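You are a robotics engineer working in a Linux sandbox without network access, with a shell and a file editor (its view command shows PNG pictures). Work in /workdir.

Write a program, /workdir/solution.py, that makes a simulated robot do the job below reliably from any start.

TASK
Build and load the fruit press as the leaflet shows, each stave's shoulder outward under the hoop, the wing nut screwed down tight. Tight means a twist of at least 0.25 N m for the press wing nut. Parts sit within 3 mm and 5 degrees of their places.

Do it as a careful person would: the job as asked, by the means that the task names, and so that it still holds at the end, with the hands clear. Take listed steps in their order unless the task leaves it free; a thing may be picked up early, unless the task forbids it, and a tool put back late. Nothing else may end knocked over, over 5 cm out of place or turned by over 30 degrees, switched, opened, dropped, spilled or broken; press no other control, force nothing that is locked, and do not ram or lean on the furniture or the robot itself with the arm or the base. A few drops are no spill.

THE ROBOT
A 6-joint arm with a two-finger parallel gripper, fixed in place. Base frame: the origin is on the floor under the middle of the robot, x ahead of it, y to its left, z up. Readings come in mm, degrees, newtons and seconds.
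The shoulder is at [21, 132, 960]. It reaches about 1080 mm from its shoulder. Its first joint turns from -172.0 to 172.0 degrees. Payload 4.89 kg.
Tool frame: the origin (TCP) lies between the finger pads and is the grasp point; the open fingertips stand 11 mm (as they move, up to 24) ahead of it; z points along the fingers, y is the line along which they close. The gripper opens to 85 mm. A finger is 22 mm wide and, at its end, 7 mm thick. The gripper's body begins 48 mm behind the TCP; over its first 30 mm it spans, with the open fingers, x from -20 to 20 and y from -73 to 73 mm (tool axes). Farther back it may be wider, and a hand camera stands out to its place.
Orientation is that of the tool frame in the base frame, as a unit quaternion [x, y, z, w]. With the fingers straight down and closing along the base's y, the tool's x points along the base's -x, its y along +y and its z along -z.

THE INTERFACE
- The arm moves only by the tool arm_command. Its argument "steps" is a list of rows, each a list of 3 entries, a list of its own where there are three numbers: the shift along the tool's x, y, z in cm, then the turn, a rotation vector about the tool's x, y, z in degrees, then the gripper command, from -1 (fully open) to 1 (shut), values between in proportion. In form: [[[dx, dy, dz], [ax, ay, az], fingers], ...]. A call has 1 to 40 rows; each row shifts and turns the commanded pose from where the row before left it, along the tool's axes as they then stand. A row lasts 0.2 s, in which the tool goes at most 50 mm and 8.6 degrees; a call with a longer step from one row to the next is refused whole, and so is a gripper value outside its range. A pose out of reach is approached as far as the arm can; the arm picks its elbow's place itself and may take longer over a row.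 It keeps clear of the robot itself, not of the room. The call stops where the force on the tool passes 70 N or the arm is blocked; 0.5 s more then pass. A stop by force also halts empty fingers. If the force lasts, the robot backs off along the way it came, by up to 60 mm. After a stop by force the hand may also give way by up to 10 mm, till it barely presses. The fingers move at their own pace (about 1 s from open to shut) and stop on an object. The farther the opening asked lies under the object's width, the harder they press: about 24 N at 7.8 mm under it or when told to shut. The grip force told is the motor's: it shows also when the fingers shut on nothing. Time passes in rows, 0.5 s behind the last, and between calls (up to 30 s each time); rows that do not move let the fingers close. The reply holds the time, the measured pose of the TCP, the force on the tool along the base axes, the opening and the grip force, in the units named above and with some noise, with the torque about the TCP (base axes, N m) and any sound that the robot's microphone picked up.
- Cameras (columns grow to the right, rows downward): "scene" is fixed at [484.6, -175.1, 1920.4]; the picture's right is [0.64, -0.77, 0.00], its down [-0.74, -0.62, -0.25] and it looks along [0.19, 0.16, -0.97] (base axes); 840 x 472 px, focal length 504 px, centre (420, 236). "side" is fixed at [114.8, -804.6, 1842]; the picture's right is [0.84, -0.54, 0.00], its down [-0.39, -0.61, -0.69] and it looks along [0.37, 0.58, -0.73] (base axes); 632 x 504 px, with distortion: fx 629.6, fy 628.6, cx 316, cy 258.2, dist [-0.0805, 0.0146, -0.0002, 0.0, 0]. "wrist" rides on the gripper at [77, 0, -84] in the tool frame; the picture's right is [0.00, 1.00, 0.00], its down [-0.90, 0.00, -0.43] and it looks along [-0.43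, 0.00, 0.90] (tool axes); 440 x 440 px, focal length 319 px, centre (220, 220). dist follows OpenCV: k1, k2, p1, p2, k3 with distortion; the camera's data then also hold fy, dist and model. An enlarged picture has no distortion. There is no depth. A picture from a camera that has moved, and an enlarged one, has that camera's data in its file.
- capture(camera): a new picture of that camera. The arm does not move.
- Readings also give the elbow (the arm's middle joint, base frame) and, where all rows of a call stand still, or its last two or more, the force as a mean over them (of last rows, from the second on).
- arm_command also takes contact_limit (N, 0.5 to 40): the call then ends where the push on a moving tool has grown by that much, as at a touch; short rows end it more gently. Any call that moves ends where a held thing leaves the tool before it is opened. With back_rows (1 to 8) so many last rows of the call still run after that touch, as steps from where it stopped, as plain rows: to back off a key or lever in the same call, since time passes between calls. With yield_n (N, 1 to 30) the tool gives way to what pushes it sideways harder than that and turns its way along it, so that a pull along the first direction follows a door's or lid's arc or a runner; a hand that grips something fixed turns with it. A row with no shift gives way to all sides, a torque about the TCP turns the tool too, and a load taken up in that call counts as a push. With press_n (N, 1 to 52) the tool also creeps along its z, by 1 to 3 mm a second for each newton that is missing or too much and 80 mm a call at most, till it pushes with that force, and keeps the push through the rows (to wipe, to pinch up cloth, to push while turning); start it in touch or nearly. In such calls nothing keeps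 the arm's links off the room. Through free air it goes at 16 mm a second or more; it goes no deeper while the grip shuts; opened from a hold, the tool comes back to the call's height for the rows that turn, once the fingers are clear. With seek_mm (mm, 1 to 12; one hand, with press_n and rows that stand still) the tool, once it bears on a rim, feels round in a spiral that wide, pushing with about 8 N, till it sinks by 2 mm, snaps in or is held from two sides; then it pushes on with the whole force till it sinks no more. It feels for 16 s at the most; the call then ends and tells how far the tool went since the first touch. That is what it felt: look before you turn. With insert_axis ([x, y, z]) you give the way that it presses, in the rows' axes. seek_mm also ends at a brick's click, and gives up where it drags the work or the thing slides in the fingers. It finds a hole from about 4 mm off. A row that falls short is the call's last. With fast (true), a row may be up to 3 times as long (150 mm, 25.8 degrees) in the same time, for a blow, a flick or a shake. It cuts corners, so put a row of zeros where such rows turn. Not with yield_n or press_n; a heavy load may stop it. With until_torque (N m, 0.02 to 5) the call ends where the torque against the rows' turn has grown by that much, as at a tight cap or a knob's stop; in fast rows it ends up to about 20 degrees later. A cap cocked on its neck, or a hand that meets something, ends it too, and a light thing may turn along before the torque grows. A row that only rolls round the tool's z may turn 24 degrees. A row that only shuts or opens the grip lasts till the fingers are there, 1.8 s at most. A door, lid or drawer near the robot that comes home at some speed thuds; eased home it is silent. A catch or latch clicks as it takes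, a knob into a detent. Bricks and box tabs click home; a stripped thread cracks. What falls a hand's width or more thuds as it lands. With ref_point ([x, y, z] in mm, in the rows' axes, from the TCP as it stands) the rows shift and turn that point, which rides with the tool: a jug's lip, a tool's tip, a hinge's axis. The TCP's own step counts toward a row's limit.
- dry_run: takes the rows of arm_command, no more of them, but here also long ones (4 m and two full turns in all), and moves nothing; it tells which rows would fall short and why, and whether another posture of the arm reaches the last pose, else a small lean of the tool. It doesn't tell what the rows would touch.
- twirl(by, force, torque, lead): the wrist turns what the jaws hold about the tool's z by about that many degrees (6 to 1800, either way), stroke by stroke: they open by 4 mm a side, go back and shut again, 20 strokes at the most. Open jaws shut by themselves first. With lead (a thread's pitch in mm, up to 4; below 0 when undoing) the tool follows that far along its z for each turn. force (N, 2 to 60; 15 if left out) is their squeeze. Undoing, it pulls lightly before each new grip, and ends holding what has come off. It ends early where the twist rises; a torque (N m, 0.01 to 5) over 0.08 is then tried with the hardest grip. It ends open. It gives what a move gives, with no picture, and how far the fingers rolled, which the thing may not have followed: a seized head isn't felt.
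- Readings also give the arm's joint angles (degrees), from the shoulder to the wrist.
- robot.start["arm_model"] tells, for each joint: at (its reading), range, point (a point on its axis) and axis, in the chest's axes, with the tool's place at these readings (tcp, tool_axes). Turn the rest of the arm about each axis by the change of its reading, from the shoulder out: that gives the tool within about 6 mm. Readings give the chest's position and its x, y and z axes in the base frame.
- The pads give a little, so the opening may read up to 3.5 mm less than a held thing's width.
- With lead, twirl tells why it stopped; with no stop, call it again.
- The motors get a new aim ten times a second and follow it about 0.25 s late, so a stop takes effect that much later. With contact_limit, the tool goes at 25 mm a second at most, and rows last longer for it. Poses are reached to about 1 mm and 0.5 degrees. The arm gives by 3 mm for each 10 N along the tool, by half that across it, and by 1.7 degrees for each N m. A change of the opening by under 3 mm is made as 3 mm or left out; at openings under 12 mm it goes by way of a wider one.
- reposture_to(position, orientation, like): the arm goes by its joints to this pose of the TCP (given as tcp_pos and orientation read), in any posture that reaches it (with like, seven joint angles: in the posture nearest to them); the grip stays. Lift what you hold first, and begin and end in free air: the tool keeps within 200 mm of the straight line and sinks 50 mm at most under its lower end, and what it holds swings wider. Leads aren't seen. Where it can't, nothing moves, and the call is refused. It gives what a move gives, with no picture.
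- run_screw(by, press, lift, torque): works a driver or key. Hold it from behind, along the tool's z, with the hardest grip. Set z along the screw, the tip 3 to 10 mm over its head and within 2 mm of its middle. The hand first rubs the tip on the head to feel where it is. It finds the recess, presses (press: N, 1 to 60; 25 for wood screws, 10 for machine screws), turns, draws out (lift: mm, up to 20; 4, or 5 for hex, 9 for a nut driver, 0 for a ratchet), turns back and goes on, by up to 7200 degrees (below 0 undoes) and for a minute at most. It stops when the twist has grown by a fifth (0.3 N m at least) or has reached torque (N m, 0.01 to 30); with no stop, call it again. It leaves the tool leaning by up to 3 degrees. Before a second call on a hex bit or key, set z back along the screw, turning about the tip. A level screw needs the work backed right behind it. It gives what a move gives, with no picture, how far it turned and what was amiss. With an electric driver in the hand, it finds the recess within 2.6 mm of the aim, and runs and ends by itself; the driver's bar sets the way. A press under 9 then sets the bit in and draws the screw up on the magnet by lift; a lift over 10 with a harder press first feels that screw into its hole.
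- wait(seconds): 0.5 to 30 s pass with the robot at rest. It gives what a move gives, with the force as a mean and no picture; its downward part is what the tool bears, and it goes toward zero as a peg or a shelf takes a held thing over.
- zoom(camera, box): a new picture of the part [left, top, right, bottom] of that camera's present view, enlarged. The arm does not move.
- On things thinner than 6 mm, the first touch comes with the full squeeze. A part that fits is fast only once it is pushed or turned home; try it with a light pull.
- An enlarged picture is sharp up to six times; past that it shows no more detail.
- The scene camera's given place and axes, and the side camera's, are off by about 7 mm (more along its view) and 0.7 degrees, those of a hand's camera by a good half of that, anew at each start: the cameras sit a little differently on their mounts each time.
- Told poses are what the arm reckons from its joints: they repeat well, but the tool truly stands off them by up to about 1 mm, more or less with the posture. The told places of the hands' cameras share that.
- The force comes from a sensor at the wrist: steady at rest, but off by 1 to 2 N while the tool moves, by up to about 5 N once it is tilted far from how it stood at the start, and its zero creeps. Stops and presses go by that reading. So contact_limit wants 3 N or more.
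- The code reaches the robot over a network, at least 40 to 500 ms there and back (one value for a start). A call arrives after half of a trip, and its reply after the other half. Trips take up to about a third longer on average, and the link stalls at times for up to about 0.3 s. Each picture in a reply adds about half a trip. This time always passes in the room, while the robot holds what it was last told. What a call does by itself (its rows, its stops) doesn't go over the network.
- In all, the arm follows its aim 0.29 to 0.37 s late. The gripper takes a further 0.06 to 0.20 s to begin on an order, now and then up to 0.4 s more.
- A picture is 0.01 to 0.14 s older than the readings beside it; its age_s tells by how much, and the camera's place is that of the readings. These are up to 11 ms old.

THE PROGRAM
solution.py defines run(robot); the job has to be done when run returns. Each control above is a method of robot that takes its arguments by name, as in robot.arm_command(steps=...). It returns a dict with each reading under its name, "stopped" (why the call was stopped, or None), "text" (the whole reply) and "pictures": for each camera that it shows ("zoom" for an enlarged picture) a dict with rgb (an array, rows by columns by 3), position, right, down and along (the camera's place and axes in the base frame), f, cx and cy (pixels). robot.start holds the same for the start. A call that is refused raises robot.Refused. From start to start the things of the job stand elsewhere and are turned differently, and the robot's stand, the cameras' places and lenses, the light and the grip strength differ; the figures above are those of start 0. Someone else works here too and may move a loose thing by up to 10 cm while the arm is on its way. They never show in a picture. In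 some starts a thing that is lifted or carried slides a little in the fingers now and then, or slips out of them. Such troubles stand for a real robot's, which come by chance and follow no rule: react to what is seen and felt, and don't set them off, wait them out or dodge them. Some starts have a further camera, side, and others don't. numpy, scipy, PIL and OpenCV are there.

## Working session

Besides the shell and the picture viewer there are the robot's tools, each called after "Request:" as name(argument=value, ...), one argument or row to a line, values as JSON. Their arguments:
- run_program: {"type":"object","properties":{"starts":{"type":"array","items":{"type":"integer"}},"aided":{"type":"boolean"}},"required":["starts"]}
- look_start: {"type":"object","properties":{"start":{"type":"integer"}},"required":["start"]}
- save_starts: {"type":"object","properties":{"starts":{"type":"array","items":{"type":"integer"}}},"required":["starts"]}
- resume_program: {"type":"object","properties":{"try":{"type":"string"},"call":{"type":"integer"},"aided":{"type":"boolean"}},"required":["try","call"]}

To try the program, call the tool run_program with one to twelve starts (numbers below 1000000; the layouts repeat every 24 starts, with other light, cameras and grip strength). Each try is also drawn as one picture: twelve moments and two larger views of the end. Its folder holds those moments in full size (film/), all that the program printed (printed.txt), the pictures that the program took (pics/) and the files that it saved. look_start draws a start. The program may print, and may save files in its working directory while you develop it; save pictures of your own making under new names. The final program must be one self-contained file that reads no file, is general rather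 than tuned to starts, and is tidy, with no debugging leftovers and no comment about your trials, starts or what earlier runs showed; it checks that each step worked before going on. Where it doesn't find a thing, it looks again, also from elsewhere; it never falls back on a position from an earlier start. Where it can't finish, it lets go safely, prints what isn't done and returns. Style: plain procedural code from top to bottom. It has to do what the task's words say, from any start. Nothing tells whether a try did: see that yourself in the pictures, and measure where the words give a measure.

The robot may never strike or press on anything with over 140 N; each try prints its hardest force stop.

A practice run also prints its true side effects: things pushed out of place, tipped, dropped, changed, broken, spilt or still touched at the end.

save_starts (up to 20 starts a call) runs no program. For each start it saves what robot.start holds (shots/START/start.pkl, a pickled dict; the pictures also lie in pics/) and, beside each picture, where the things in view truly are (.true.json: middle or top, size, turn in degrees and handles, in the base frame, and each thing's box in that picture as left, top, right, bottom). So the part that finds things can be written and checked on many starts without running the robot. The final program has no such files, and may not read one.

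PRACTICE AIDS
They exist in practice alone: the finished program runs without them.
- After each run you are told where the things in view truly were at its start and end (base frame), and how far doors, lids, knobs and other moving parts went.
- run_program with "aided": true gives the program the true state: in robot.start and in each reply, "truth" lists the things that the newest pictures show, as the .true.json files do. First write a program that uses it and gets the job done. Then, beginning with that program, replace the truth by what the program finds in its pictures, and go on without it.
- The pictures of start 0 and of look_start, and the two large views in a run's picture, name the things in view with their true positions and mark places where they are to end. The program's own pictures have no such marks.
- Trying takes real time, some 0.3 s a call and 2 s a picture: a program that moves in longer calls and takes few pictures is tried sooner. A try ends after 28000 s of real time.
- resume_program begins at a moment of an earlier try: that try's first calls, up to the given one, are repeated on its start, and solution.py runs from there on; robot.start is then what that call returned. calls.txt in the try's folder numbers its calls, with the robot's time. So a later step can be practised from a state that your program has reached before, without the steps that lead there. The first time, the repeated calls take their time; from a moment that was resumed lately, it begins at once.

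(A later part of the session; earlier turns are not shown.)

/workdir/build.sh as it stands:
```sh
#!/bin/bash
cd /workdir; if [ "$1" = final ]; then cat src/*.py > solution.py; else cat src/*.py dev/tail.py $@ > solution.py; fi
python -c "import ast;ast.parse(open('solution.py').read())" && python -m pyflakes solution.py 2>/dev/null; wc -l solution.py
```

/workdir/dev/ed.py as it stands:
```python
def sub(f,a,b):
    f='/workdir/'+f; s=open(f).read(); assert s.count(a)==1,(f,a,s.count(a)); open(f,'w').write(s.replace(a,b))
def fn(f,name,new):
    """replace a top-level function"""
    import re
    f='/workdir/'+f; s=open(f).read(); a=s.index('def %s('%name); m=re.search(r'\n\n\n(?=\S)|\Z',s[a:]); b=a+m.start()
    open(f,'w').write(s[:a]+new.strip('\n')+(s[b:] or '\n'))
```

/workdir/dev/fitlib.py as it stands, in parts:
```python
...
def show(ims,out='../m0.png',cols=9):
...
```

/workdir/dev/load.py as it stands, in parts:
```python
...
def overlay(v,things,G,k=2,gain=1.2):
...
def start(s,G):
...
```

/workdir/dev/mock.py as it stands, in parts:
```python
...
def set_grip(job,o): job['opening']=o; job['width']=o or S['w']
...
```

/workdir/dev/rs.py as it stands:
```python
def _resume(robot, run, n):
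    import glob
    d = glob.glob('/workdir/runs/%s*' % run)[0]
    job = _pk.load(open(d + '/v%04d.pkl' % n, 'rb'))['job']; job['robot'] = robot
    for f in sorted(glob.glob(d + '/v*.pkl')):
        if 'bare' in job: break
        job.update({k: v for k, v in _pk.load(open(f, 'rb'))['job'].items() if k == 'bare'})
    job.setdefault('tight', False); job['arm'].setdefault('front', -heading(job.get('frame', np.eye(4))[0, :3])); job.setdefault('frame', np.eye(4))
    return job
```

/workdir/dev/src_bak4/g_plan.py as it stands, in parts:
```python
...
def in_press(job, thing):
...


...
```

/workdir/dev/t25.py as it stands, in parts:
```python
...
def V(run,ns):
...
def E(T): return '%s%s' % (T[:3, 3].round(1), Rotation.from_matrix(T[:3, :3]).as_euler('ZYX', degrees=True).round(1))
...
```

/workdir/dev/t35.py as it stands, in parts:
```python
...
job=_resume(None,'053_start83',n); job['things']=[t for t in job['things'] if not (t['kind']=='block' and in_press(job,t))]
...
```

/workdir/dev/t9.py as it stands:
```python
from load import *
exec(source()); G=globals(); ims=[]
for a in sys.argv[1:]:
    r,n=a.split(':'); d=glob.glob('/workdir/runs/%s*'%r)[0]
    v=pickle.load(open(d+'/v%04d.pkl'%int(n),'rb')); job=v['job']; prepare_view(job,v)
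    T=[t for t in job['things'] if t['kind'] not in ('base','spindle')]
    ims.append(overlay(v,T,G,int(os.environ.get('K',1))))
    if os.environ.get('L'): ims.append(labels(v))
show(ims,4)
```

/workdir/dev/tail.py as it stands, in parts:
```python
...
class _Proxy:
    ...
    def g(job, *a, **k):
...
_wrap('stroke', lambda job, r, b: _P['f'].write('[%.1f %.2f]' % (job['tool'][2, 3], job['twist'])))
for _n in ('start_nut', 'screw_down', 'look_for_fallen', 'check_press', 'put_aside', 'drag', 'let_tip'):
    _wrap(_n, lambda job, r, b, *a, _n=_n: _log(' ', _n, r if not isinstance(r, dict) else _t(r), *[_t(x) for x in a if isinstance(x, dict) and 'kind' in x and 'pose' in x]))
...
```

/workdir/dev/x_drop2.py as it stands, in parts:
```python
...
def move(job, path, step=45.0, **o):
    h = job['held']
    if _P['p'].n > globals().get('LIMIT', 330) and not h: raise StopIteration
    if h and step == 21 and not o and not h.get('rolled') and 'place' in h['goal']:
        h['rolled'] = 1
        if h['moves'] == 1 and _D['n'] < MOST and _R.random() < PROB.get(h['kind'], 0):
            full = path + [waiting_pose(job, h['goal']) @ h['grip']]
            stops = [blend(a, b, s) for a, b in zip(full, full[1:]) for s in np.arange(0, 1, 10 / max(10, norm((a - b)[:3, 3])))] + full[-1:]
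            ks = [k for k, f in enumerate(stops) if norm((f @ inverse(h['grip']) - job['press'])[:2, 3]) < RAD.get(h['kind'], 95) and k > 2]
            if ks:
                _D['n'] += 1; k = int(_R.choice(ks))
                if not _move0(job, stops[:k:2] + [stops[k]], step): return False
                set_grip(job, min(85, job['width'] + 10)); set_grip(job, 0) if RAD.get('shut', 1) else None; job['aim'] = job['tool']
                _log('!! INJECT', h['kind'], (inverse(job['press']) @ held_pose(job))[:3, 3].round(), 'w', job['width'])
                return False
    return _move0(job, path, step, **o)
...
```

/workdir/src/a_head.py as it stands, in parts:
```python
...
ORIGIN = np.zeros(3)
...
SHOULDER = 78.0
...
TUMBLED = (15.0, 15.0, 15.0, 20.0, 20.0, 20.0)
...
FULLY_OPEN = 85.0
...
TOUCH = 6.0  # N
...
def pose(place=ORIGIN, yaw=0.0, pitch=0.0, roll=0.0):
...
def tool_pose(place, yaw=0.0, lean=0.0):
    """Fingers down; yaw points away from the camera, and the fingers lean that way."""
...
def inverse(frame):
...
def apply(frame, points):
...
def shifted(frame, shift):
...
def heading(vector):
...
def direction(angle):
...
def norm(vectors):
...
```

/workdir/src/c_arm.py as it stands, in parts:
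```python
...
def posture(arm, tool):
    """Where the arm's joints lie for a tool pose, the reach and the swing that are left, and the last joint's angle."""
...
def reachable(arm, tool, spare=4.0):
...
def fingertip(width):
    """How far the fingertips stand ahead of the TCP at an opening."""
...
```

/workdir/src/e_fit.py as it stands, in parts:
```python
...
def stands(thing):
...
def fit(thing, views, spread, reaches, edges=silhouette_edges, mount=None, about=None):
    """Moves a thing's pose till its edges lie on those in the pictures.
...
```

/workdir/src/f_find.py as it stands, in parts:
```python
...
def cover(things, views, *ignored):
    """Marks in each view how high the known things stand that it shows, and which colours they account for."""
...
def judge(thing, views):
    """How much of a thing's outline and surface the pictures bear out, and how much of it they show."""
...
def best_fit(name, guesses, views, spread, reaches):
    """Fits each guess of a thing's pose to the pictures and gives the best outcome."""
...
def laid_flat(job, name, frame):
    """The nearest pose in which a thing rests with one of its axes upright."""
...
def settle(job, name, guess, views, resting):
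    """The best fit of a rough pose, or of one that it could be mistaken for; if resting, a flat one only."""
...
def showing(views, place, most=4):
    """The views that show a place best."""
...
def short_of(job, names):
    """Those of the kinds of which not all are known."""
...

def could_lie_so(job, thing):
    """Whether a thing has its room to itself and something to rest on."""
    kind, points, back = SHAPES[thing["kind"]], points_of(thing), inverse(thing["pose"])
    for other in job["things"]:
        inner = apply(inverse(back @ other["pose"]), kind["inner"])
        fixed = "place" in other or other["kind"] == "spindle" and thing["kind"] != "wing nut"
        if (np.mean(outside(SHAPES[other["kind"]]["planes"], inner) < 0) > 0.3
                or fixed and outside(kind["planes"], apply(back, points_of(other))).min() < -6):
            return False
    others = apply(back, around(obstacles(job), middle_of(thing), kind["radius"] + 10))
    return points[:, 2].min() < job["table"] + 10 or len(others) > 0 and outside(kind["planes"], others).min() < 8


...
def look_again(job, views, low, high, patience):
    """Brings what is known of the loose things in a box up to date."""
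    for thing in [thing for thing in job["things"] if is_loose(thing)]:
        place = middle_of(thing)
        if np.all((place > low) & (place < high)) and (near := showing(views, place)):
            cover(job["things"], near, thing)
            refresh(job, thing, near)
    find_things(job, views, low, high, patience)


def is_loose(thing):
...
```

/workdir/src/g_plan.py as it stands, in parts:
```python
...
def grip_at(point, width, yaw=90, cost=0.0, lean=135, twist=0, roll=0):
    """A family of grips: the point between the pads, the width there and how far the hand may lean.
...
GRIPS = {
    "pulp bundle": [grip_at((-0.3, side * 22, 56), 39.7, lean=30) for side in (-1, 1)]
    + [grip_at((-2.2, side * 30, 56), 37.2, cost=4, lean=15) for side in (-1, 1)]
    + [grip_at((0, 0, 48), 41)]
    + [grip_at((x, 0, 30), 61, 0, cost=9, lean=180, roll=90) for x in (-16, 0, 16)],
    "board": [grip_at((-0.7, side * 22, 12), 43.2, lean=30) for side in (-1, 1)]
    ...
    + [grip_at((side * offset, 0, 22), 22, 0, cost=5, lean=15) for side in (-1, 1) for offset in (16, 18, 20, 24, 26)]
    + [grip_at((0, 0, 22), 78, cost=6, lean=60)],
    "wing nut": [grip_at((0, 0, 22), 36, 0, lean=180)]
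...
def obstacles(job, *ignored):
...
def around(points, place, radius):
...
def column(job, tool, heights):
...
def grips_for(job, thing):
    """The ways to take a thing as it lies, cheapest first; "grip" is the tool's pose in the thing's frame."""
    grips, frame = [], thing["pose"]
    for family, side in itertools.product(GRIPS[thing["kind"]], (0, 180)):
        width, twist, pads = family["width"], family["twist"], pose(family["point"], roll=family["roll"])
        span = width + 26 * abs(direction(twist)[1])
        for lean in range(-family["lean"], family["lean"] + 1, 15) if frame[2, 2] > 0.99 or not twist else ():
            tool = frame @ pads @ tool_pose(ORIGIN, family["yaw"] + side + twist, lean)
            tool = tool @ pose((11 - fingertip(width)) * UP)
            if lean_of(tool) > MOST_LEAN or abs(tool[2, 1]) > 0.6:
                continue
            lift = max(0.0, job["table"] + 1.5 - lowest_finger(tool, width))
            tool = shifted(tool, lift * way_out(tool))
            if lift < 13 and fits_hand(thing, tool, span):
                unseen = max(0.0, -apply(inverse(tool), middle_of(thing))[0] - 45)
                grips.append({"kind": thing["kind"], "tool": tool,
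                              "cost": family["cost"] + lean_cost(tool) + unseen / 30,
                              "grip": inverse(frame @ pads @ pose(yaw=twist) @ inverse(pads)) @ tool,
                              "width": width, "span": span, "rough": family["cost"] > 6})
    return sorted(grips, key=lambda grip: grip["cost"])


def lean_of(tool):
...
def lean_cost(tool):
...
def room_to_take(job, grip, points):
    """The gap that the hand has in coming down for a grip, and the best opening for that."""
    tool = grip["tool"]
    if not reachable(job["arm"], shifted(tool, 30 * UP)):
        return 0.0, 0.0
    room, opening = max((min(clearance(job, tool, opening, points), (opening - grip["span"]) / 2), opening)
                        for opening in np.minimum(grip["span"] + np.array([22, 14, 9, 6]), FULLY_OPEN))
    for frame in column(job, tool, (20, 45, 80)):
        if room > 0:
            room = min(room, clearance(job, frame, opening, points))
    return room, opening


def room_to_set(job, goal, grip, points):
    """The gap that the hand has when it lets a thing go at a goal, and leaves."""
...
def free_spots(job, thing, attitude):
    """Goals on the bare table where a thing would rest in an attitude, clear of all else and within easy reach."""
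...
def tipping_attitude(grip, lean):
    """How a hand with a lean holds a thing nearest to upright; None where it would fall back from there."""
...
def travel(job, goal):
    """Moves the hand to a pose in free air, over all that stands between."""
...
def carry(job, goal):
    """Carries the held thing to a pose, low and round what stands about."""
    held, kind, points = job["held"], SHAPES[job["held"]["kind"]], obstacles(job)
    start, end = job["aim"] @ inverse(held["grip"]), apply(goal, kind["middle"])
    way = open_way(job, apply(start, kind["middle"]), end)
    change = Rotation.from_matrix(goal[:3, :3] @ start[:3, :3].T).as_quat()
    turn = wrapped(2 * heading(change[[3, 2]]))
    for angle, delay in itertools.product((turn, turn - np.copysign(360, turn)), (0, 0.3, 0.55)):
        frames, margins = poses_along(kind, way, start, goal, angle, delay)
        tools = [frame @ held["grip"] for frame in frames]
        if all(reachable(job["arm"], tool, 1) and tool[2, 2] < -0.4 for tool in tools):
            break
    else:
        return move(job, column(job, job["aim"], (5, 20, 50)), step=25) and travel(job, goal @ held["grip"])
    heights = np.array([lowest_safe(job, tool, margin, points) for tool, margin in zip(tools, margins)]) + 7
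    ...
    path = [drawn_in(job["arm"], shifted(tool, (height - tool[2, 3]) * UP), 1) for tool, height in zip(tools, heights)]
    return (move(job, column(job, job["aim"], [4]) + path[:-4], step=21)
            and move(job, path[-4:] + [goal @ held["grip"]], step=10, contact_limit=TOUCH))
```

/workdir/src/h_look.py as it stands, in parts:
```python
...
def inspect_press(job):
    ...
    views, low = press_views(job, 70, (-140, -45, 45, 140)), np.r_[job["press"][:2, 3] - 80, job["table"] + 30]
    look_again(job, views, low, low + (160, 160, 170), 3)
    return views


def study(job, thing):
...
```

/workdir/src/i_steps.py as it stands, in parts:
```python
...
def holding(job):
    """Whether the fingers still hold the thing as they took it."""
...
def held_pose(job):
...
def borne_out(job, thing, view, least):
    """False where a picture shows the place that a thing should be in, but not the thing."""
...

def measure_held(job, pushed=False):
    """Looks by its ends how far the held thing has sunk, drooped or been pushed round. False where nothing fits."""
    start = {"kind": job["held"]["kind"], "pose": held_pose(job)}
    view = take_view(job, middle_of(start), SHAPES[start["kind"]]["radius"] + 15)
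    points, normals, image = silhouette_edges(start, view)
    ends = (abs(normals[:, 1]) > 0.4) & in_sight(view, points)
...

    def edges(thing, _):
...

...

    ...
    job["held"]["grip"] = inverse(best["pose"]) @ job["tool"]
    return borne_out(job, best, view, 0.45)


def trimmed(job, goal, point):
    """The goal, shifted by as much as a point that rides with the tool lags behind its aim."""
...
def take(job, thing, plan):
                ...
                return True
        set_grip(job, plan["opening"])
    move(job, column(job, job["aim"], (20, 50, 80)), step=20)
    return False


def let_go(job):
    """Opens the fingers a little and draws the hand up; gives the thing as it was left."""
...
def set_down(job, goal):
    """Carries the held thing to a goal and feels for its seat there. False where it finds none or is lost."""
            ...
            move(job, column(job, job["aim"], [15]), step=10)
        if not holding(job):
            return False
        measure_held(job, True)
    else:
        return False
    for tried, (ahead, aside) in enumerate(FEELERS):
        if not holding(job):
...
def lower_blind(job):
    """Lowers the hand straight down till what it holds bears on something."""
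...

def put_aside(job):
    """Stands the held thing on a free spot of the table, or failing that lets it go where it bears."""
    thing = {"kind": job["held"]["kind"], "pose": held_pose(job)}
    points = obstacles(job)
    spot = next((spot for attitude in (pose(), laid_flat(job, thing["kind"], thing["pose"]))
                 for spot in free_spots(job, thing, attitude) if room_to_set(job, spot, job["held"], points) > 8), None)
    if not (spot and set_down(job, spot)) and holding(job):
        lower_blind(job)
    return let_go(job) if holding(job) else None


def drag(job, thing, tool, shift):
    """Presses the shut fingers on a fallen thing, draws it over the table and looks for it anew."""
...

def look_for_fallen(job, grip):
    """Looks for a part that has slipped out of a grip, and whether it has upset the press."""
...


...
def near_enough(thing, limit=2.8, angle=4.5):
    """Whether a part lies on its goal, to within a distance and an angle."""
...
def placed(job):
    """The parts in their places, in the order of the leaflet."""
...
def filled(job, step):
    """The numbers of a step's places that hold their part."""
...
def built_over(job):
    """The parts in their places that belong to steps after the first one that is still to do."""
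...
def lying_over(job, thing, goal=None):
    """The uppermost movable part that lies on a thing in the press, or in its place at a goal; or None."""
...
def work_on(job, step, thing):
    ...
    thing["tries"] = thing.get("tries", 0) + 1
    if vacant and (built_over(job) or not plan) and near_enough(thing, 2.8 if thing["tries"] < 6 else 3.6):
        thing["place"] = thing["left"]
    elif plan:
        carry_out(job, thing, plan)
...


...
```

```bash
cd /workdir/dev; cat > t36.py <<'E'
exec(open('t35.py').read().split("exec(sys.argv")[0])
pts=around(pts,job['press'][:3,3],130); pts=pts[pts[:,2]>job['press'][2,3]+70]
GRIPS["block"]=[grip_at((s*o,0,z),22,0,cost=9,lean=30) for s in (-1,1) for o in (6,12,18,21,24,27) for z in (26.5,)]
for a in (0,3,6,9):
  for yaw in (0,18,9,27):
    b={'kind':'block','pose':job['press']@pose(yaw=yaw)@pose((19.8,a,76),90)}
    r=sorted(((round(room_to_take(job,g,pts)[0],1),int(round(apply(g['grip'],(0,0,fingertip(22)-11))[0])),int(round(lean_of(g['tool'])))) for g in grips_for(job,b)),reverse=True)
    print(a,yaw,[tuple(map(float,x)) for x in r[:8:2]])
E
time python t36.py
```

```text
Counter({'the staves': 10, 'the pulp bundles': 2, 'the boards': 2, 'the hoop': 1})
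0 0 [(2.1, 24.0, 15.0), (2.1, -24.0, 15.0), (0.8, -21.0, 15.0), (0.7, 21.0, 15.0)]
0 18 [(0.7, 27.0, 0.0), (0.7, -27.0, 0.0), (0.3, 21.0, 15.0), (0.3, -21.0, 15.0)]
0 9 [(0.8, 21.0, 15.0), (0.6, 27.0, 0.0), (0.6, -21.0, 15.0), (0.6, -27.0, 0.0)]
0 27 [(0.7, -21.0, 15.0), (0.6, 21.0, 15.0), (0.5, 27.0, 0.0), (0.5, -27.0, 0.0)]
3 0 [(2.1, 21.0, 15.0), (2.1, -27.0, 15.0), (0.8, -24.0, 15.0), (0.7, 18.0, 15.0)]
3 18 [(0.7, 24.0, 0.0), (0.3, 27.0, 0.0), (0.3, 18.0, 15.0), (0.3, -24.0, 15.0)]
3 9 [(0.8, 18.0, 15.0), (0.6, 24.0, 0.0), (0.6, -24.0, 15.0), (0.1, 18.0, 30.0)]
3 27 [(1.1, 27.0, 0.0), (0.7, -24.0, 15.0), (0.6, 18.0, 15.0), (0.5, 24.0, 0.0)]
6 0 [(2.1, 18.0, 15.0), (0.8, -27.0, 15.0), (0.6, 18.0, 30.0), (0.5, 21.0, 0.0)]
6 18 [(0.7, 21.0, 0.0), (0.3, 24.0, 0.0), (0.3, -27.0, 15.0), (0.0, 27.0, 30.0)]
6 9 [(0.6, 21.0, 0.0), (0.6, -27.0, 15.0), (0.0, 27.0, 30.0), (0.0, 27.0, 30.0)]
6 27 [(1.1, 24.0, 0.0), (0.7, -27.0, 15.0), (0.5, 21.0, 0.0), (0.3, 27.0, 0.0)]
9 0 [(0.7, 12.0, 15.0), (0.5, 18.0, 0.0), (0.2, 21.0, 0.0), (0.1, 12.0, 30.0)]
9 18 [(0.7, 18.0, 0.0), (0.3, 21.0, 0.0), (0.3, 12.0, 15.0), (0.0, 27.0, 30.0)]
9 9 [(0.8, 12.0, 15.0), (0.6, 18.0, 0.0), (0.1, 12.0, 30.0), (0.0, 27.0, 30.0)]
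9 27 [(1.1, 21.0, 0.0), (0.6, 12.0, 15.0), (0.5, 18.0, 0.0), (0.3, 24.0, 0.0)]
real	0m18.471s
user	0m18.817s
sys	0m0.072s
```

```bash
cd /workdir; python - <<'E'
import sys; sys.path.insert(0,'dev')
from ed import *
sub('src/f_find.py','''        if np.all((place > low) & (place < high)) and (near := showing(views, place)):''','''        if np.all((place > low)[:2] & (place < high)[:2]) and (near := showing(views, place)):''')
sub('src/g_plan.py','''    + [grip_at((0, 0, 22), 78, cost=6, lean=60)],''','''    + [grip_at((side * offset, 0, 26.5), 22, 0, cost=9, lean=15) for side in (-1, 1) for offset in (12, 18, 21, 24, 27)]
    + [grip_at((0, 0, 22), 78, cost=6, lean=60)],''')
sub('src/g_plan.py','''np.array([22, 14, 9, 6])''','''np.array([22, 14, 9, 6, 4])''')
sub('src/g_plan.py','''                grips.append({"kind": thing["kind"], "tool": tool,
                              "cost": family["cost"] + lean_cost(tool) + unseen / 30,''','''                misses = sum(norm(tool[:3, 3] - place) < 10 for place in thing.get("missed", ()))
                grips.append({"kind": thing["kind"], "tool": tool,
                              "cost": family["cost"] + lean_cost(tool) + unseen / 30 + 4 * misses,''')
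sub('src/i_steps.py','''        set_grip(job, plan["opening"])
    move(job, column(job, job["aim"], (20, 50, 80)), step=20)
    return False
''','''        set_grip(job, plan["opening"])
    thing["missed"] = [*thing.get("missed", ()), tool[:3, 3]]
    move(job, column(job, job["aim"], (20, 50, 80)), step=20)
    return False
''')
sub('src/i_steps.py','''def measure_held(job, pushed=False):''','''def find_swing(job, start, view, pads):
    """Looks how far the held thing has swung round between the pads, so that it can be put down safely."""
    swung = [dict(start, pose=pads @ pose(pitch=angle) @ inverse(pads) @ start["pose"]) for angle in range(-84, 85, 7)]
    for thing in swung:
        fit(thing, [view], (0.02, 0.02, 4, 0.02, 4, 0.02), (8, 5, 3, 2), about=pads)
        judge(thing, [view])
    best = max(swung, key=lambda thing: thing["score"] * min(thing["sights"], 0.3))
    if best["score"] > 0.5:
        job["held"]["grip"] = inverse(best["pose"]) @ job["tool"]


def measure_held(job, pushed=False):''')
sub('src/i_steps.py','''    return borne_out(job, best, view, 0.45)
''','''    if borne_out(job, best, view, 0.45):
        return True
    find_swing(job, start, view, pads)
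    return False
''')
E
cd dev; cat > t37.py <<'E'
from t25 import *
ims=[]
_j=judge
for a in sys.argv[1:]:
    r,n=a.split(':'); job=_resume(None,r,int(n)) if 0 else None
E
cat > t37.py <<'E'
exec(open('t25.py').read().split("if __name__")[0])
ims=[]
for a in sys.argv[1:]:
    r,n=a.split(':'); job=_resume(None,r,int(n)); v=V(r,[int(n)])[0]
    take_view=lambda *a: v
    g0=job['held']['grip'].copy(); t0=time.time(); ok=measure_held(job,True)
    t={'kind':job['held']['kind'],'pose':held_pose(job)}; judge(t,[v])
    print(a,ok,E(g0@inverse(job['held']['grip'])),'s%.2f v%.2f'%(t['score'],t['sights']),'%.1fs'%(time.time()-t0))
    ims.append(overlay(v,[t],G,1))
show(ims,5)
E
python t37.py 053_start81:634 053_start81:637 053_start81:641 053_start81:290 053_start81:293 053_start84:263 053_start82:760 053_start86:379 053_start86:387 053_start86:473
```

```text
053_start81:634 False [-68.6   0.1 -71.5][ 0.1 72.6  0.1] s0.79 v0.88 1.5s
053_start81:637 False [-83.    0.1 -73.4][ 0.2 82.4  0.2] s0.72 v0.84 1.5s
053_start81:641 False [-88.8   0.  -73.4][ 0.1 86.3  0.1] s0.69 v0.83 1.5s
053_start81:290 False [ 0.  11.7  0.4][0.  0.  6.4] s0.10 v0.53 0.2s
053_start81:293 False [-0. -0. -0.][0. 0. 0.] s0.10 v0.54 0.2s
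053_start84:263 False [ 0.   0.9 -1.3][ 0.  -0.   0.5] s0.14 v0.64 0.2s
053_start82:760 False [ 2.2 -0.   8.8][ 0.  -6.3 -0. ] s0.71 v0.62 0.2s
053_start86:379 False [-0.  0.  0.][-0.  0. -0.] s0.01 v0.15 1.6s
053_start86:387 False [0. 0. 0.][-0.  0.  0.] s0.01 v0.15 1.6s
053_start86:473 False [-0.  0.  0.][-0.  0. -0.] s0.15 v0.20 0.9s
```

View /workdir/m0.png

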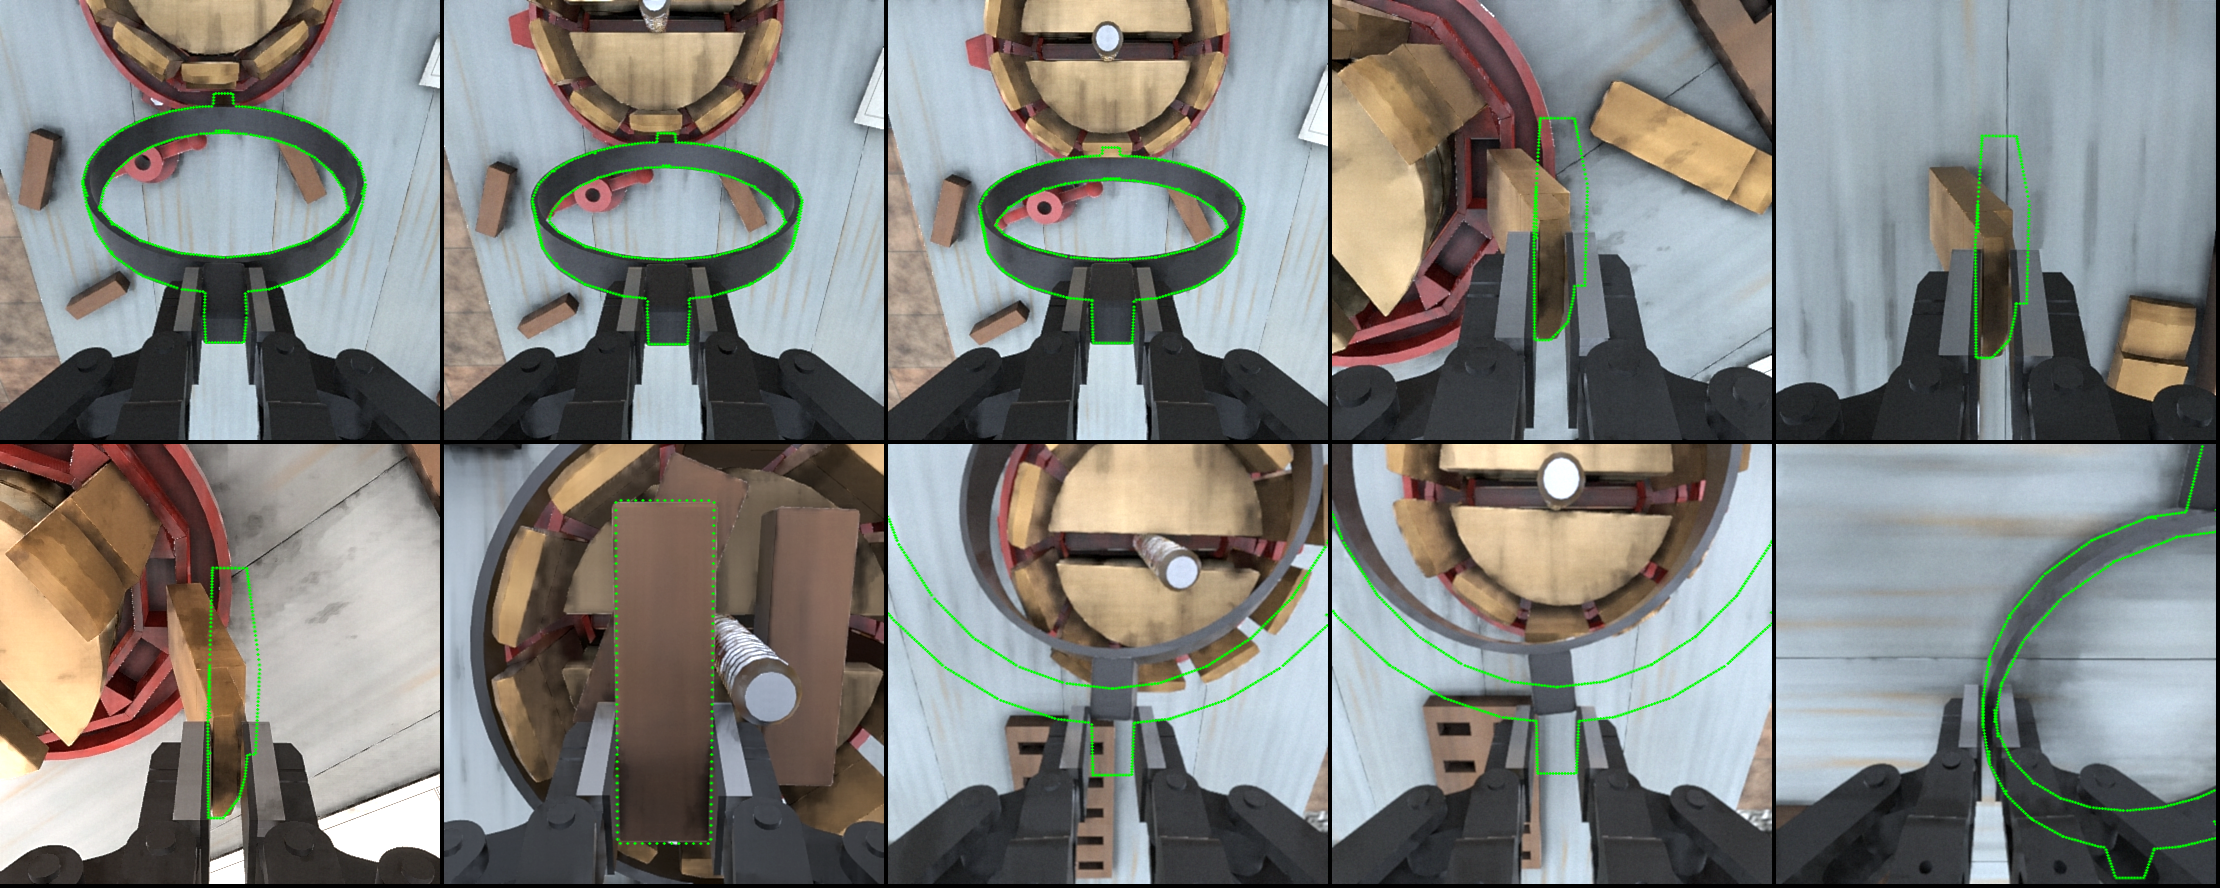

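```bash
cd /workdir; python - <<'E'
import sys; sys.path.insert(0,'dev')
from ed import *
sub('src/g_plan.py','''    """Carries the held thing to a pose, low and round what stands about."""''','''    """Carries the held thing to a pose, low and round what stands about; the hoop by touch, as it may swing down."""''')
sub('src/g_plan.py','''    return (move(job, column(job, job["aim"], [4]) + path[:-4], step=21)
''','''    guard = {"contact_limit": 2 * TOUCH} if held["kind"] == "hoop" else {}
    return (move(job, column(job, job["aim"], [4]) + path[:-4], step=21, **guard)
''')
sub('src/i_steps.py','''    """Looks by its ends how far the held thing has sunk, drooped or been pushed round. False where nothing fits."""''',
'''    """Looks by its ends how far the held thing has sunk, drooped or been pushed round.

    False where that doesn't fit the picture, unless the thing has often been put back already.
    """''')
sub('src/i_steps.py','''    find_swing(job, start, view, pads)
    return False
''','''    find_swing(job, start, view, pads)
    return job["held"]["moves"] > 3
''')
sub('src/i_steps.py','''        if not holding(job):
            return False
        measure_held(job, True)
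    else:''','''        if not holding(job) or not measure_held(job, True) and "place" in goal:
            return False
    else:''')
sub('src/i_steps.py','''        if not holding(job):
            break
        sure = measure_held(job, tried > 0) or job["held"]["moves"] > 3
        if "place" in goal and not sure or goal["threaded"] and lean_of(frame @ job["held"]["grip"]) > 3:
            break
''','''        if not holding(job) or not measure_held(job, tried > 0) and "place" in goal:
            break
        if goal["threaded"] and lean_of(frame @ job["held"]["grip"]) > 3:
            break
''')
fn('src/i_steps.py','put_aside','''
def put_aside(job):
    """Sets the held thing on a free spot of the table, as upright as it can; or else lets it go where it bears."""
    held, points = job["held"], obstacles(job)
    thing = {"kind": held["kind"], "pose": held_pose(job)}
    attitudes = [pose(), *(tipping_attitude(held, lean) for lean in (55, 40)), laid_flat(job, *thing.values())]
    spots = (spot for attitude in attitudes if attitude is not None for spot in free_spots(job, thing, attitude))
    spot = next((spot for spot in spots if room_to_set(job, spot, held, points) > 8), None)
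    if not (spot and set_down(job, spot)) and holding(job):
        lower_blind(job)
    return let_go(job) if holding(job) else None
''')
sub('src/i_steps.py','laid_flat(job, *thing.values())]','\n                 laid_flat(job, thing["kind"], thing["pose"])]')
sub('src/i_steps.py','(55, 40)), \n','(55, 40)),\n')
sub('src/i_steps.py','''def look_for_fallen(job, grip):''','''def lies_wide(job, thing):
    """Whether a thing is a block that lies flat on the boards, too near the staves for a finger."""
    _, across, down = apply(inverse(thing["pose"]), job["press"][:3, 3])
    return (thing["kind"] == "block" and in_press(job, thing) and stands(thing) and -down < SHOULDER + 3
            and abs(across) > 22.5 and not lying_over(job, thing))


def push_in(job, thing):
    """Straddles the spindle with open fingers and squeezes a block toward it."""
    across = apply(inverse(thing["pose"]), job["press"][:3, 3])[1]
    inward = np.sign(across) * direction(heading(thing["pose"][:3, 1]))
    place = np.r_[job["press"][:2, 3], thing["pose"][2, 3] + 16 + fingertip(FULLY_OPEN)] + 0.6 * inward
    tool = min((tool_pose(place, heading(inward) + side) for side in (-90, 90)),
               key=lambda tool: abs(posture(job["arm"], tool)["roll"]) + 999 * (not reachable(job["arm"], tool)))
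    job["opening"] = FULLY_OPEN
    travel(job, column(job, tool, [60])[0])
    move(job, column(job, tool, [25]), step=20)
    if move(job, [trimmed(job, tool, ORIGIN)], step=3, contact_limit=5):
        for opening in (76, 69, 62.2, 70):
            set_grip(job, opening)
        thing["pose"] = shifted(thing["pose"], (abs(across) - 19.8) * inward)
    move(job, column(job, job["aim"], (20, 50, 80)), step=20)


def look_for_fallen(job, grip):''')
sub('src/i_steps.py','''    if vacant and (built_over(job) or not plan) and near_enough(thing, 2.8 if thing["tries"] < 6 else 3.6):
        thing["place"] = thing["left"]
    elif plan:''','''    hard = built_over(job) or not plan or thing["tries"] > 3
    if lies_wide(job, thing) and thing["tries"] % 3 == 1:
        push_in(job, thing)
    elif vacant and hard and near_enough(thing, 2.8 if thing["tries"] < 6 else 3.6):
        thing["place"] = thing["left"]
    elif plan:''')
sub('dev/tail.py',"'drag', 'let_tip'","'drag', 'let_tip', 'push_in'")
sub('dev/x_drop2.py',"step == 21 and not o and","step == 21 and")
E
awk 'length>120' src/*.py; ./lr 053_start87 425 22 220
```

```text
#430 TAKE True block [737.2 -420.7 740.7][-57.1 0. 0.] s0.82 grip [22. 0. 35.2][180. 0. 180.] w22 -> 1 w 22.1
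#434 !! INJECT block [6. -28. 114.] w 0.0
#434 carry False 1.2s [839. -77. 932.]
#441 I [839. -77.] short ['block']
#449 IP [] short ['block']
#473 survey 9s short ['block'] le81 ra72 bl86 wi89
#477 I [759. -562.] bl82 short ['block']
#483 TAKE True block [758.6 -562. 740.7][67.7 -0. 0.2] s0.83 grip [-22. 0. 35.2][-0. 0. 180.] w22 -> 1 w 22.1
#486 carry False 1.0s [832. -71. 938.]
#490 carry False 0.5s [832. -71. 938.]
#494 carry False 0.5s [832. -69. 938.]
#503 put_aside block [820. -264.6 740.5][0.4 0.1 0.3] s0.50
#511 IP [] short ['block']
#515 I [820. -265.] bl86 short ['block']
#521 TAKE True block [818.9 -264.7 740.7][0.2 -0. 0.] s0.86 grip [22. 0. 35.2][-180. 0. -180.] w22 -> 1 w 22.1
#523 carry False 0.8s [831. -71. 938.]
#527 carry False 0.5s [831. -70. 938.]
#531 carry False 0.5s [832. -70. 938.]
#540 put_aside block [820.1 -264.9 741.1][-0.1 0.3 -0.1] s0.50
#548 IP [] short ['block']
#552 I [820. -265.] bl91 short ['block']
#558 TAKE True block [820.5 -264. 738.8][-0.3 0.3 0.1] s0.92 grip [22. -0. 35.2][-180. 0. -180.] w22 -> 1 w 22.1
```

```bash
cd /workdir/dev; L=1 python t9.py 053_start87:443 053_start87:445 053_start87:447 053_start87:449
```

```text
(no output)
```

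View /workdir/m0.png

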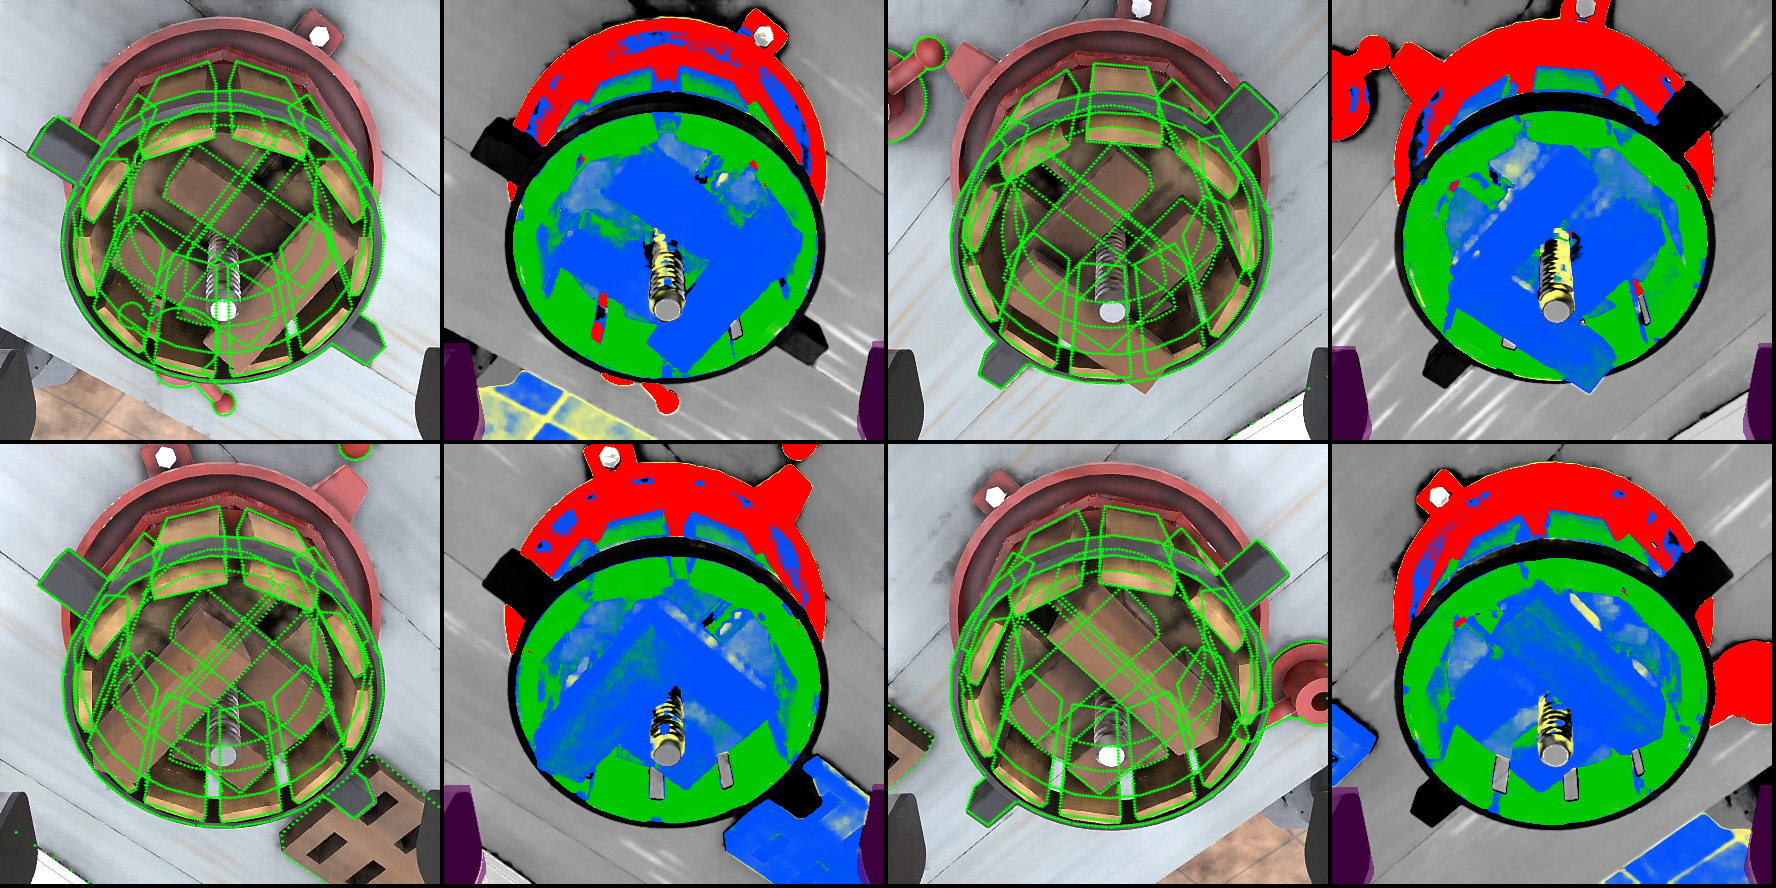

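```bash
cd /workdir; python - <<'E'
import sys; sys.path.insert(0,'dev')
from ed import *
sub('src/f_find.py','''def could_lie_so(job, thing):''','''def search_basket(job, views):
    """Tries by their edges the ways that a block could lie in the basket, where all the wood looks alike."""
    guesses = [job["press"] @ pose(yaw=yaw) @ pose((out, along, level), 90) for level in (76, 98, 120)
               for yaw in range(0, 360, 20) for out, along in ((21, -8), (21, 8), (30, 0))]
    tries = [{"kind": "block", "pose": guess} for guess in guesses]
    tries = [best_fit("block", [thing["pose"]], views, TUMBLED, (8, 5, 3)) for thing in tries
             if could_lie_so(job, thing)]
    for thing in sorted(tries, key=score_of, reverse=True)[:4]:
        thing = settle(job, "block", thing["pose"], views, False)
        if short_of(job, ["block"]) and thing["score"] > 0.6 and thing["sights"] > 1.5 and could_lie_so(job, thing):
            job["things"].append(thing)
            cover(job["things"], views)


def could_lie_so(job, thing):''')
sub('src/h_look.py','''    look_again(job, views, low, low + (160, 160, 170), 3)
''','''    look_again(job, views, low, low + (160, 160, 170), 3)
    if filled(job, "the hoop") and short_of(job, ["block"]):
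        search_basket(job, views)
''')
E
grep -H -E 'inspect_press' runs/*/log.txt | grep -E "block" | sed -E 's/t[0-9]+ inspect_press [0-9]+s//' | cut -c6-190 | awk -F: '{c[$1]++; if (c[$1]<=3) print}'
```

```text
050_start73/log.txt:#26  [20, 22, 24, 26] ['block [-29.6 -20.6  90.5][-76.3 -19.  -19.5] s0.85 f0.94 v3.8'] short []
050_start73/log.txt:#40  [34, 36, 38, 40] ['block [-29.8 -20.6  90.2][-76.3 -19.2 -19.7] s0.86 f0.94 v3.8'] short []
050_start73/log.txt:#122  [116, 118, 120, 122] ['block [ 0.3 -0.9 72.4][-89.7  -1.3   1.5] s0.62 f0.82 v2.1'] short []
052_start73/log.txt:#79  [73, 75, 77, 79] ['block [ 14.5 -28.4  98. ][179.7  -0.    0. ] s0.62 f0.97 v3.9'] short []
052_start73/log.txt:#88  [82, 84, 86, 88] ['block [ 15.  -28.2  99.9][-178.     4.4    3.1] s0.85 f0.98 v3.9'] short []
052_start73/log.txt:#187  [181, 183, 185, 187] ['hoop [ 4.2  2.1 78.2][91.4  0.   0. ] s0.62 f0.68 v3.2', 'block [-20.8   3.4  76. ][89.1  0.   0. ] s0.60 f0.95 v1.4', 'block [ -1.9 -18
053_start82/log.txt:#535  [529, 531, 533, 535] ['block [ 21.8 -13.5  76. ][68.5  0.   0. ] s0.70 f0.98 v3.7'] short []
053_start82/log.txt:#544  [538, 540, 542, 544] ['block [ 21.9 -13.4  75.9][68.6  0.   0. ] s0.75 f0.98 v3.7'] short []
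053_start82/log.txt:#553  [547, 549, 551, 553] ['block [ 21.7 -13.5  75.9][68.7  0.   0. ] s0.70 f0.98 v3.7'] short []
053_start83/log.txt:#660  [654, 656, 658, 660] ['block [29.4 -2.7 74.3][-102.2   -0.4    0.2] s0.71 f0.97 v3.7'] short []
053_start83/log.txt:#669  [663, 665, 667, 669] ['block [29.4 -2.8 74.5][-102.1   -0.4    0.8] s0.74 f0.97 v3.7'] short []
053_start83/log.txt:#678  [672, 674, 676, 678] ['block [29.4 -2.9 74.5][-102.2   -0.4    0.6] s0.74 f0.97 v3.7'] short []
053_start86/log.txt:#716  [710, 712, 714, 716] ['block [-2.3 21.3 97.9][-1. -0. -0.] s0.64 f0.97 v3.8'] short []
053_start87/log.txt:#449  [443, 445, 447, 449] [] short ['block']
053_start87/log.txt:#511  [505, 507, 509, 511] [] short ['block']
053_start87/log.txt:#548  [542, 544, 546, 548] [] short ['block']
```

```bash
cd /workdir/dev; sed -i 's/if filled(job, "the hoop") and short_of/if filled(job, "the staves") and short_of/' ../src/h_look.py; cat > t38.py <<'E'
exec(open('t25.py').read().split("if __name__")[0])
_s=settle
def settle(*a):
    t=_s(*a); print('     cand',E(inverse(a[0]['press'])@t['pose']),'s%.2f f%.2f v%.1f'%(t['score'],t['fill'],t['sights']),could_lie_so(a[0],t)); return t
for a in sys.argv[1:]:
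    r,n=a.split(':'); n=int(n); job=_resume(None,r,n); vs=V(r,[n-6,n-4,n-2,n])
    job['things']=[t for t in job['things'] if not (t['kind']=='block' and is_loose(t))]
    cover(job['things'],vs); k=len(job['things']); t0=time.time(); print(a,[t['place'] for t in placed(job) if t['kind']=='block'])
    search_basket(job,vs); print('  ->',[E(inverse(job['press'])@t['pose']) for t in job['things'][k:]],'%.0fs'%(time.time()-t0))
E
python t38.py 053_start87:449 053_start87:511 053_start82:535 053_start83:660 053_start86:716 050_start73:26 052_start73:79; grep -H inspect_press ../runs/053_start8[2-7]/log.txt | grep -v block | awk -F'[ #:]' '$3>430{print $1,$3}' | cut -c9-40 | tr '\n' ' '
```

```text
053_start87:449 [('the lower blocks', 1), ('the lower blocks', 0)]
     cand [  8.3 -27.8  99.1][  0.4  -0.1 -17.5] s0.83 f0.95 v3.8 True
     cand [  8.3 -27.8  99.1][  0.4  -0.1 -17.5] s0.83 f0.96 v3.8 False
     cand [  8.3 -27.8  99.1][  0.4  -0.1 -17.5] s0.83 f0.96 v3.8 False
     cand [ -3.9 -28.   99. ][  0.4  -0.1 -17.5] s0.63 f0.88 v3.6 False
  -> ['[  8.3 -27.8  99.1][  0.4  -0.1 -17.5]'] 2s
053_start87:511 [('the lower blocks', 1), ('the lower blocks', 0)]
     cand [  6.2 -18.5  96.3][-0.1  0.3 -1. ] s0.86 f0.96 v3.8 True
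     cand [  6.2 -18.5  96.3][-0.1  0.3 -1. ] s0.86 f0.96 v3.8 False
     cand [-12.8 -18.4  98. ][-0.3 -0.   0. ] s0.47 f0.82 v3.6 False
     cand [ -3.4 -21.6 110.1][0.6 2.5 5.6] s0.56 f0.84 v3.7 True
  -> ['[  6.2 -18.5  96.3][-0.1  0.3 -1. ]'] 2s
053_start82:535 [('the lower blocks', 1)]
     cand [ 21.8 -13.5  76. ][68.6  0.   0. ] s0.70 f0.98 v3.7 True
     cand [ 21.8 -13.5  76. ][68.5  0.   0. ] s0.70 f0.98 v3.7 False
     cand [28.   2.6 76. ][69.4  0.   0. ] s0.51 f0.90 v3.4 False
     cand [ 21.3 -12.7  94.2][68.4 -0.6 12.6] s0.57 f0.88 v3.8 True
  -> ['[ 21.8 -13.5  76. ][68.6  0.   0. ]'] 2s
053_start83:660 []
     cand [29.4 -2.7 74.3][77.8  0.4 -0.2] s0.72 f0.97 v3.7 True
     cand [29.4 -2.8 74.3][77.8  0.4 -0.3] s0.71 f0.96 v3.7 False
     cand [29.4 -2.7 74.3][77.8  0.5 -0.2] s0.71 f0.96 v3.7 False
     cand [29.4 -2.8 74.3][77.8  0.4 -0.2] s0.71 f0.96 v3.7 False
  -> ['[29.4 -2.7 74.3][77.8  0.4 -0.2]'] 3s
053_start86:716 [('the lower blocks', 1), ('the lower blocks', 0), ('the upper blocks', 1)]
     cand [-2.3 21.4 98. ][178.9   0.    0. ] s0.64 f0.98 v3.8 True
     cand [-2.3 21.3 98. ][178.9   0.    0. ] s0.64 f0.97 v3.6 False
     cand [11.1 21.1 98. ][179.7   0.    0. ] s0.51 f0.88 v3.4 False
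     cand [-2.3 21.3 98. ][179.   0.   0.] s0.64 f0.97 v3.6 False
  -> ['[-2.3 21.4 98. ][178.9   0.    0. ]'] 2s
050_start73:26 []
     cand [-29.6 -20.6  90.5][-76.3 -19.  -19.5] s0.85 f0.94 v3.8 True
     cand [-32.6  -8.1  86. ][-76.4 -19.3 -19.2] s0.68 f0.88 v3.4 False
     cand [-31.4 -16.   98. ][-65.  -0.  -0.] s0.34 f0.82 v3.8 False
     cand [-29.6 -20.6  90.5][-76.3 -19.  -19.5] s0.86 f0.94 v3.8 False
  -> ['[-29.6 -20.6  90.5][-76.3 -19.  -19.5]'] 3s
052_start73:79 [('the lower blocks', 1), ('the lower blocks', 0)]
     cand [ 15. -28. 100.][ 2.  -4.3 -3.1] s0.84 f0.98 v3.9 True
     cand [ 15. -28. 100.][ 2.  -4.3 -3.1] s0.84 f0.97 v3.9 False
     cand [ 15. -28. 100.][ 2.  -4.3 -3.1] s0.84 f0.97 v3.9 False
     cand [-11.5 -28.2  98. ][-0.1  0.  -0. ] s0.48 f0.80 v3.6 False
  -> ['[ 15. -28. 100.][ 2.  -4.3 -3.1]'] 2s
053_start82/log.txt 457 053_start83/log.txt 611 053_start84/log.txt 476 053_start84/log.txt 535 053_start85/log.txt 444 053_start85/log.txt 458 053_start85/log.txt 472 053_start85/log.txt 486 053_start85/log.txt 500 053_start85/log.txt 514 053_start85/log.txt 528 053_start85/log.txt 542 053_start86/log.txt 431 053_start86/log.txt 441 053_start86/log.txt 453 053_start86/log.txt 465 053_start86/log.txt 485 053_start86/log.txt 505 053_start86/log.txt 525 053_start86/log.txt 544 053_start86/log.txt 553 053_start86/log.txt 572 053_start86/log.txt 665 
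```

```bash
cd /workdir; python - <<'E'
import sys; sys.path.insert(0,'dev')
from ed import *
fn('src/f_find.py','search_basket','''
def search_basket(job, views):
    """Tries by their edges the ways that a block could lie in the basket, where all the wood looks alike."""
    guesses = [job["press"] @ pose(yaw=yaw) @ pose((out, along, level), 90) for level in (76, 98, 120)
               for yaw in range(0, 360, 20) for out, along in ((21, -8), (21, 8), (30, 0))]
    tries = [best_fit("block", [guess], views, TUMBLED, (8, 5, 3)) for guess in guesses
             if could_lie_so(job, {"kind": "block", "pose": guess})]
    for thing in sorted(tries, key=score_of, reverse=True)[:4]:
        thing = settle(job, "block", thing["pose"], views, False)
        if thing["score"] > 0.62 and thing["sights"] > 2 and could_lie_so(job, thing):
            job["things"].append(thing)
            return
''')
E
cd dev; sed -i "s/^    search_basket(job,vs); /    search_basket(job,vs); cover(job['things'],vs); print('   again'); search_basket(job,vs); /" t38.py; python t38.py 053_start82:457 053_start83:611 053_start84:535 053_start86:665 053_start87:449 053_start87:511 053_start82:535 053_start83:660 053_start86:716 050_start73:26 052_start73:79 | grep -v False | awk '/cand/{print "    ",$(NF-3); next}{print}' | tr '\n' ' ' | sed 's/05[0-9]_/\n&/g' | tr -s ' '
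```

```text
053_start82:457 [] again -> [] 6s 
053_start83:611 [] s0.24 again s0.24 -> [] 5s 
053_start84:535 [] s0.20 s0.20 s0.24 again s0.20 s0.20 s0.24 -> [] 5s 
053_start86:665 [('the lower blocks', 1), ('the lower blocks', 0)] s0.37 s0.44 s0.32 s0.33 again s0.37 s0.44 s0.32 s0.33 -> [] 5s 
053_start87:449 [('the lower blocks', 1), ('the lower blocks', 0)] s0.83 again s0.46 s0.37 -> ['[ 8.3 -27.8 99.1][ 0.4 -0.1 -17.5]'] 4s 
053_start87:511 [('the lower blocks', 1), ('the lower blocks', 0)] s0.86 again s0.34 -> ['[ 6.2 -18.5 96.3][-0.1 0.3 -1. ]'] 5s 
053_start82:535 [('the lower blocks', 1)] s0.70 again s0.57 s0.30 s0.49 s0.33 -> ['[ 21.8 -13.5 76. ][68.6 0. 0. ]'] 5s 
053_start83:660 [] s0.72 again s0.34 s0.28 -> ['[29.4 -2.7 74.3][77.8 0.4 -0.2]'] 5s 
053_start86:716 [('the lower blocks', 1), ('the lower blocks', 0), ('the upper blocks', 1)] s0.64 again s0.49 -> ['[-2.3 21.4 98. ][178.9 0. 0. ]'] 3s 
050_start73:26 [] s0.85 again s0.27 -> ['[-29.6 -20.6 90.5][-76.3 -19. -19.5]'] 6s 
052_start73:79 [('the lower blocks', 1), ('the lower blocks', 0)] s0.84 again s0.34 -> ['[ 15. -28. 100.][ 2. -4.3 -3.1]'] 4s 
```

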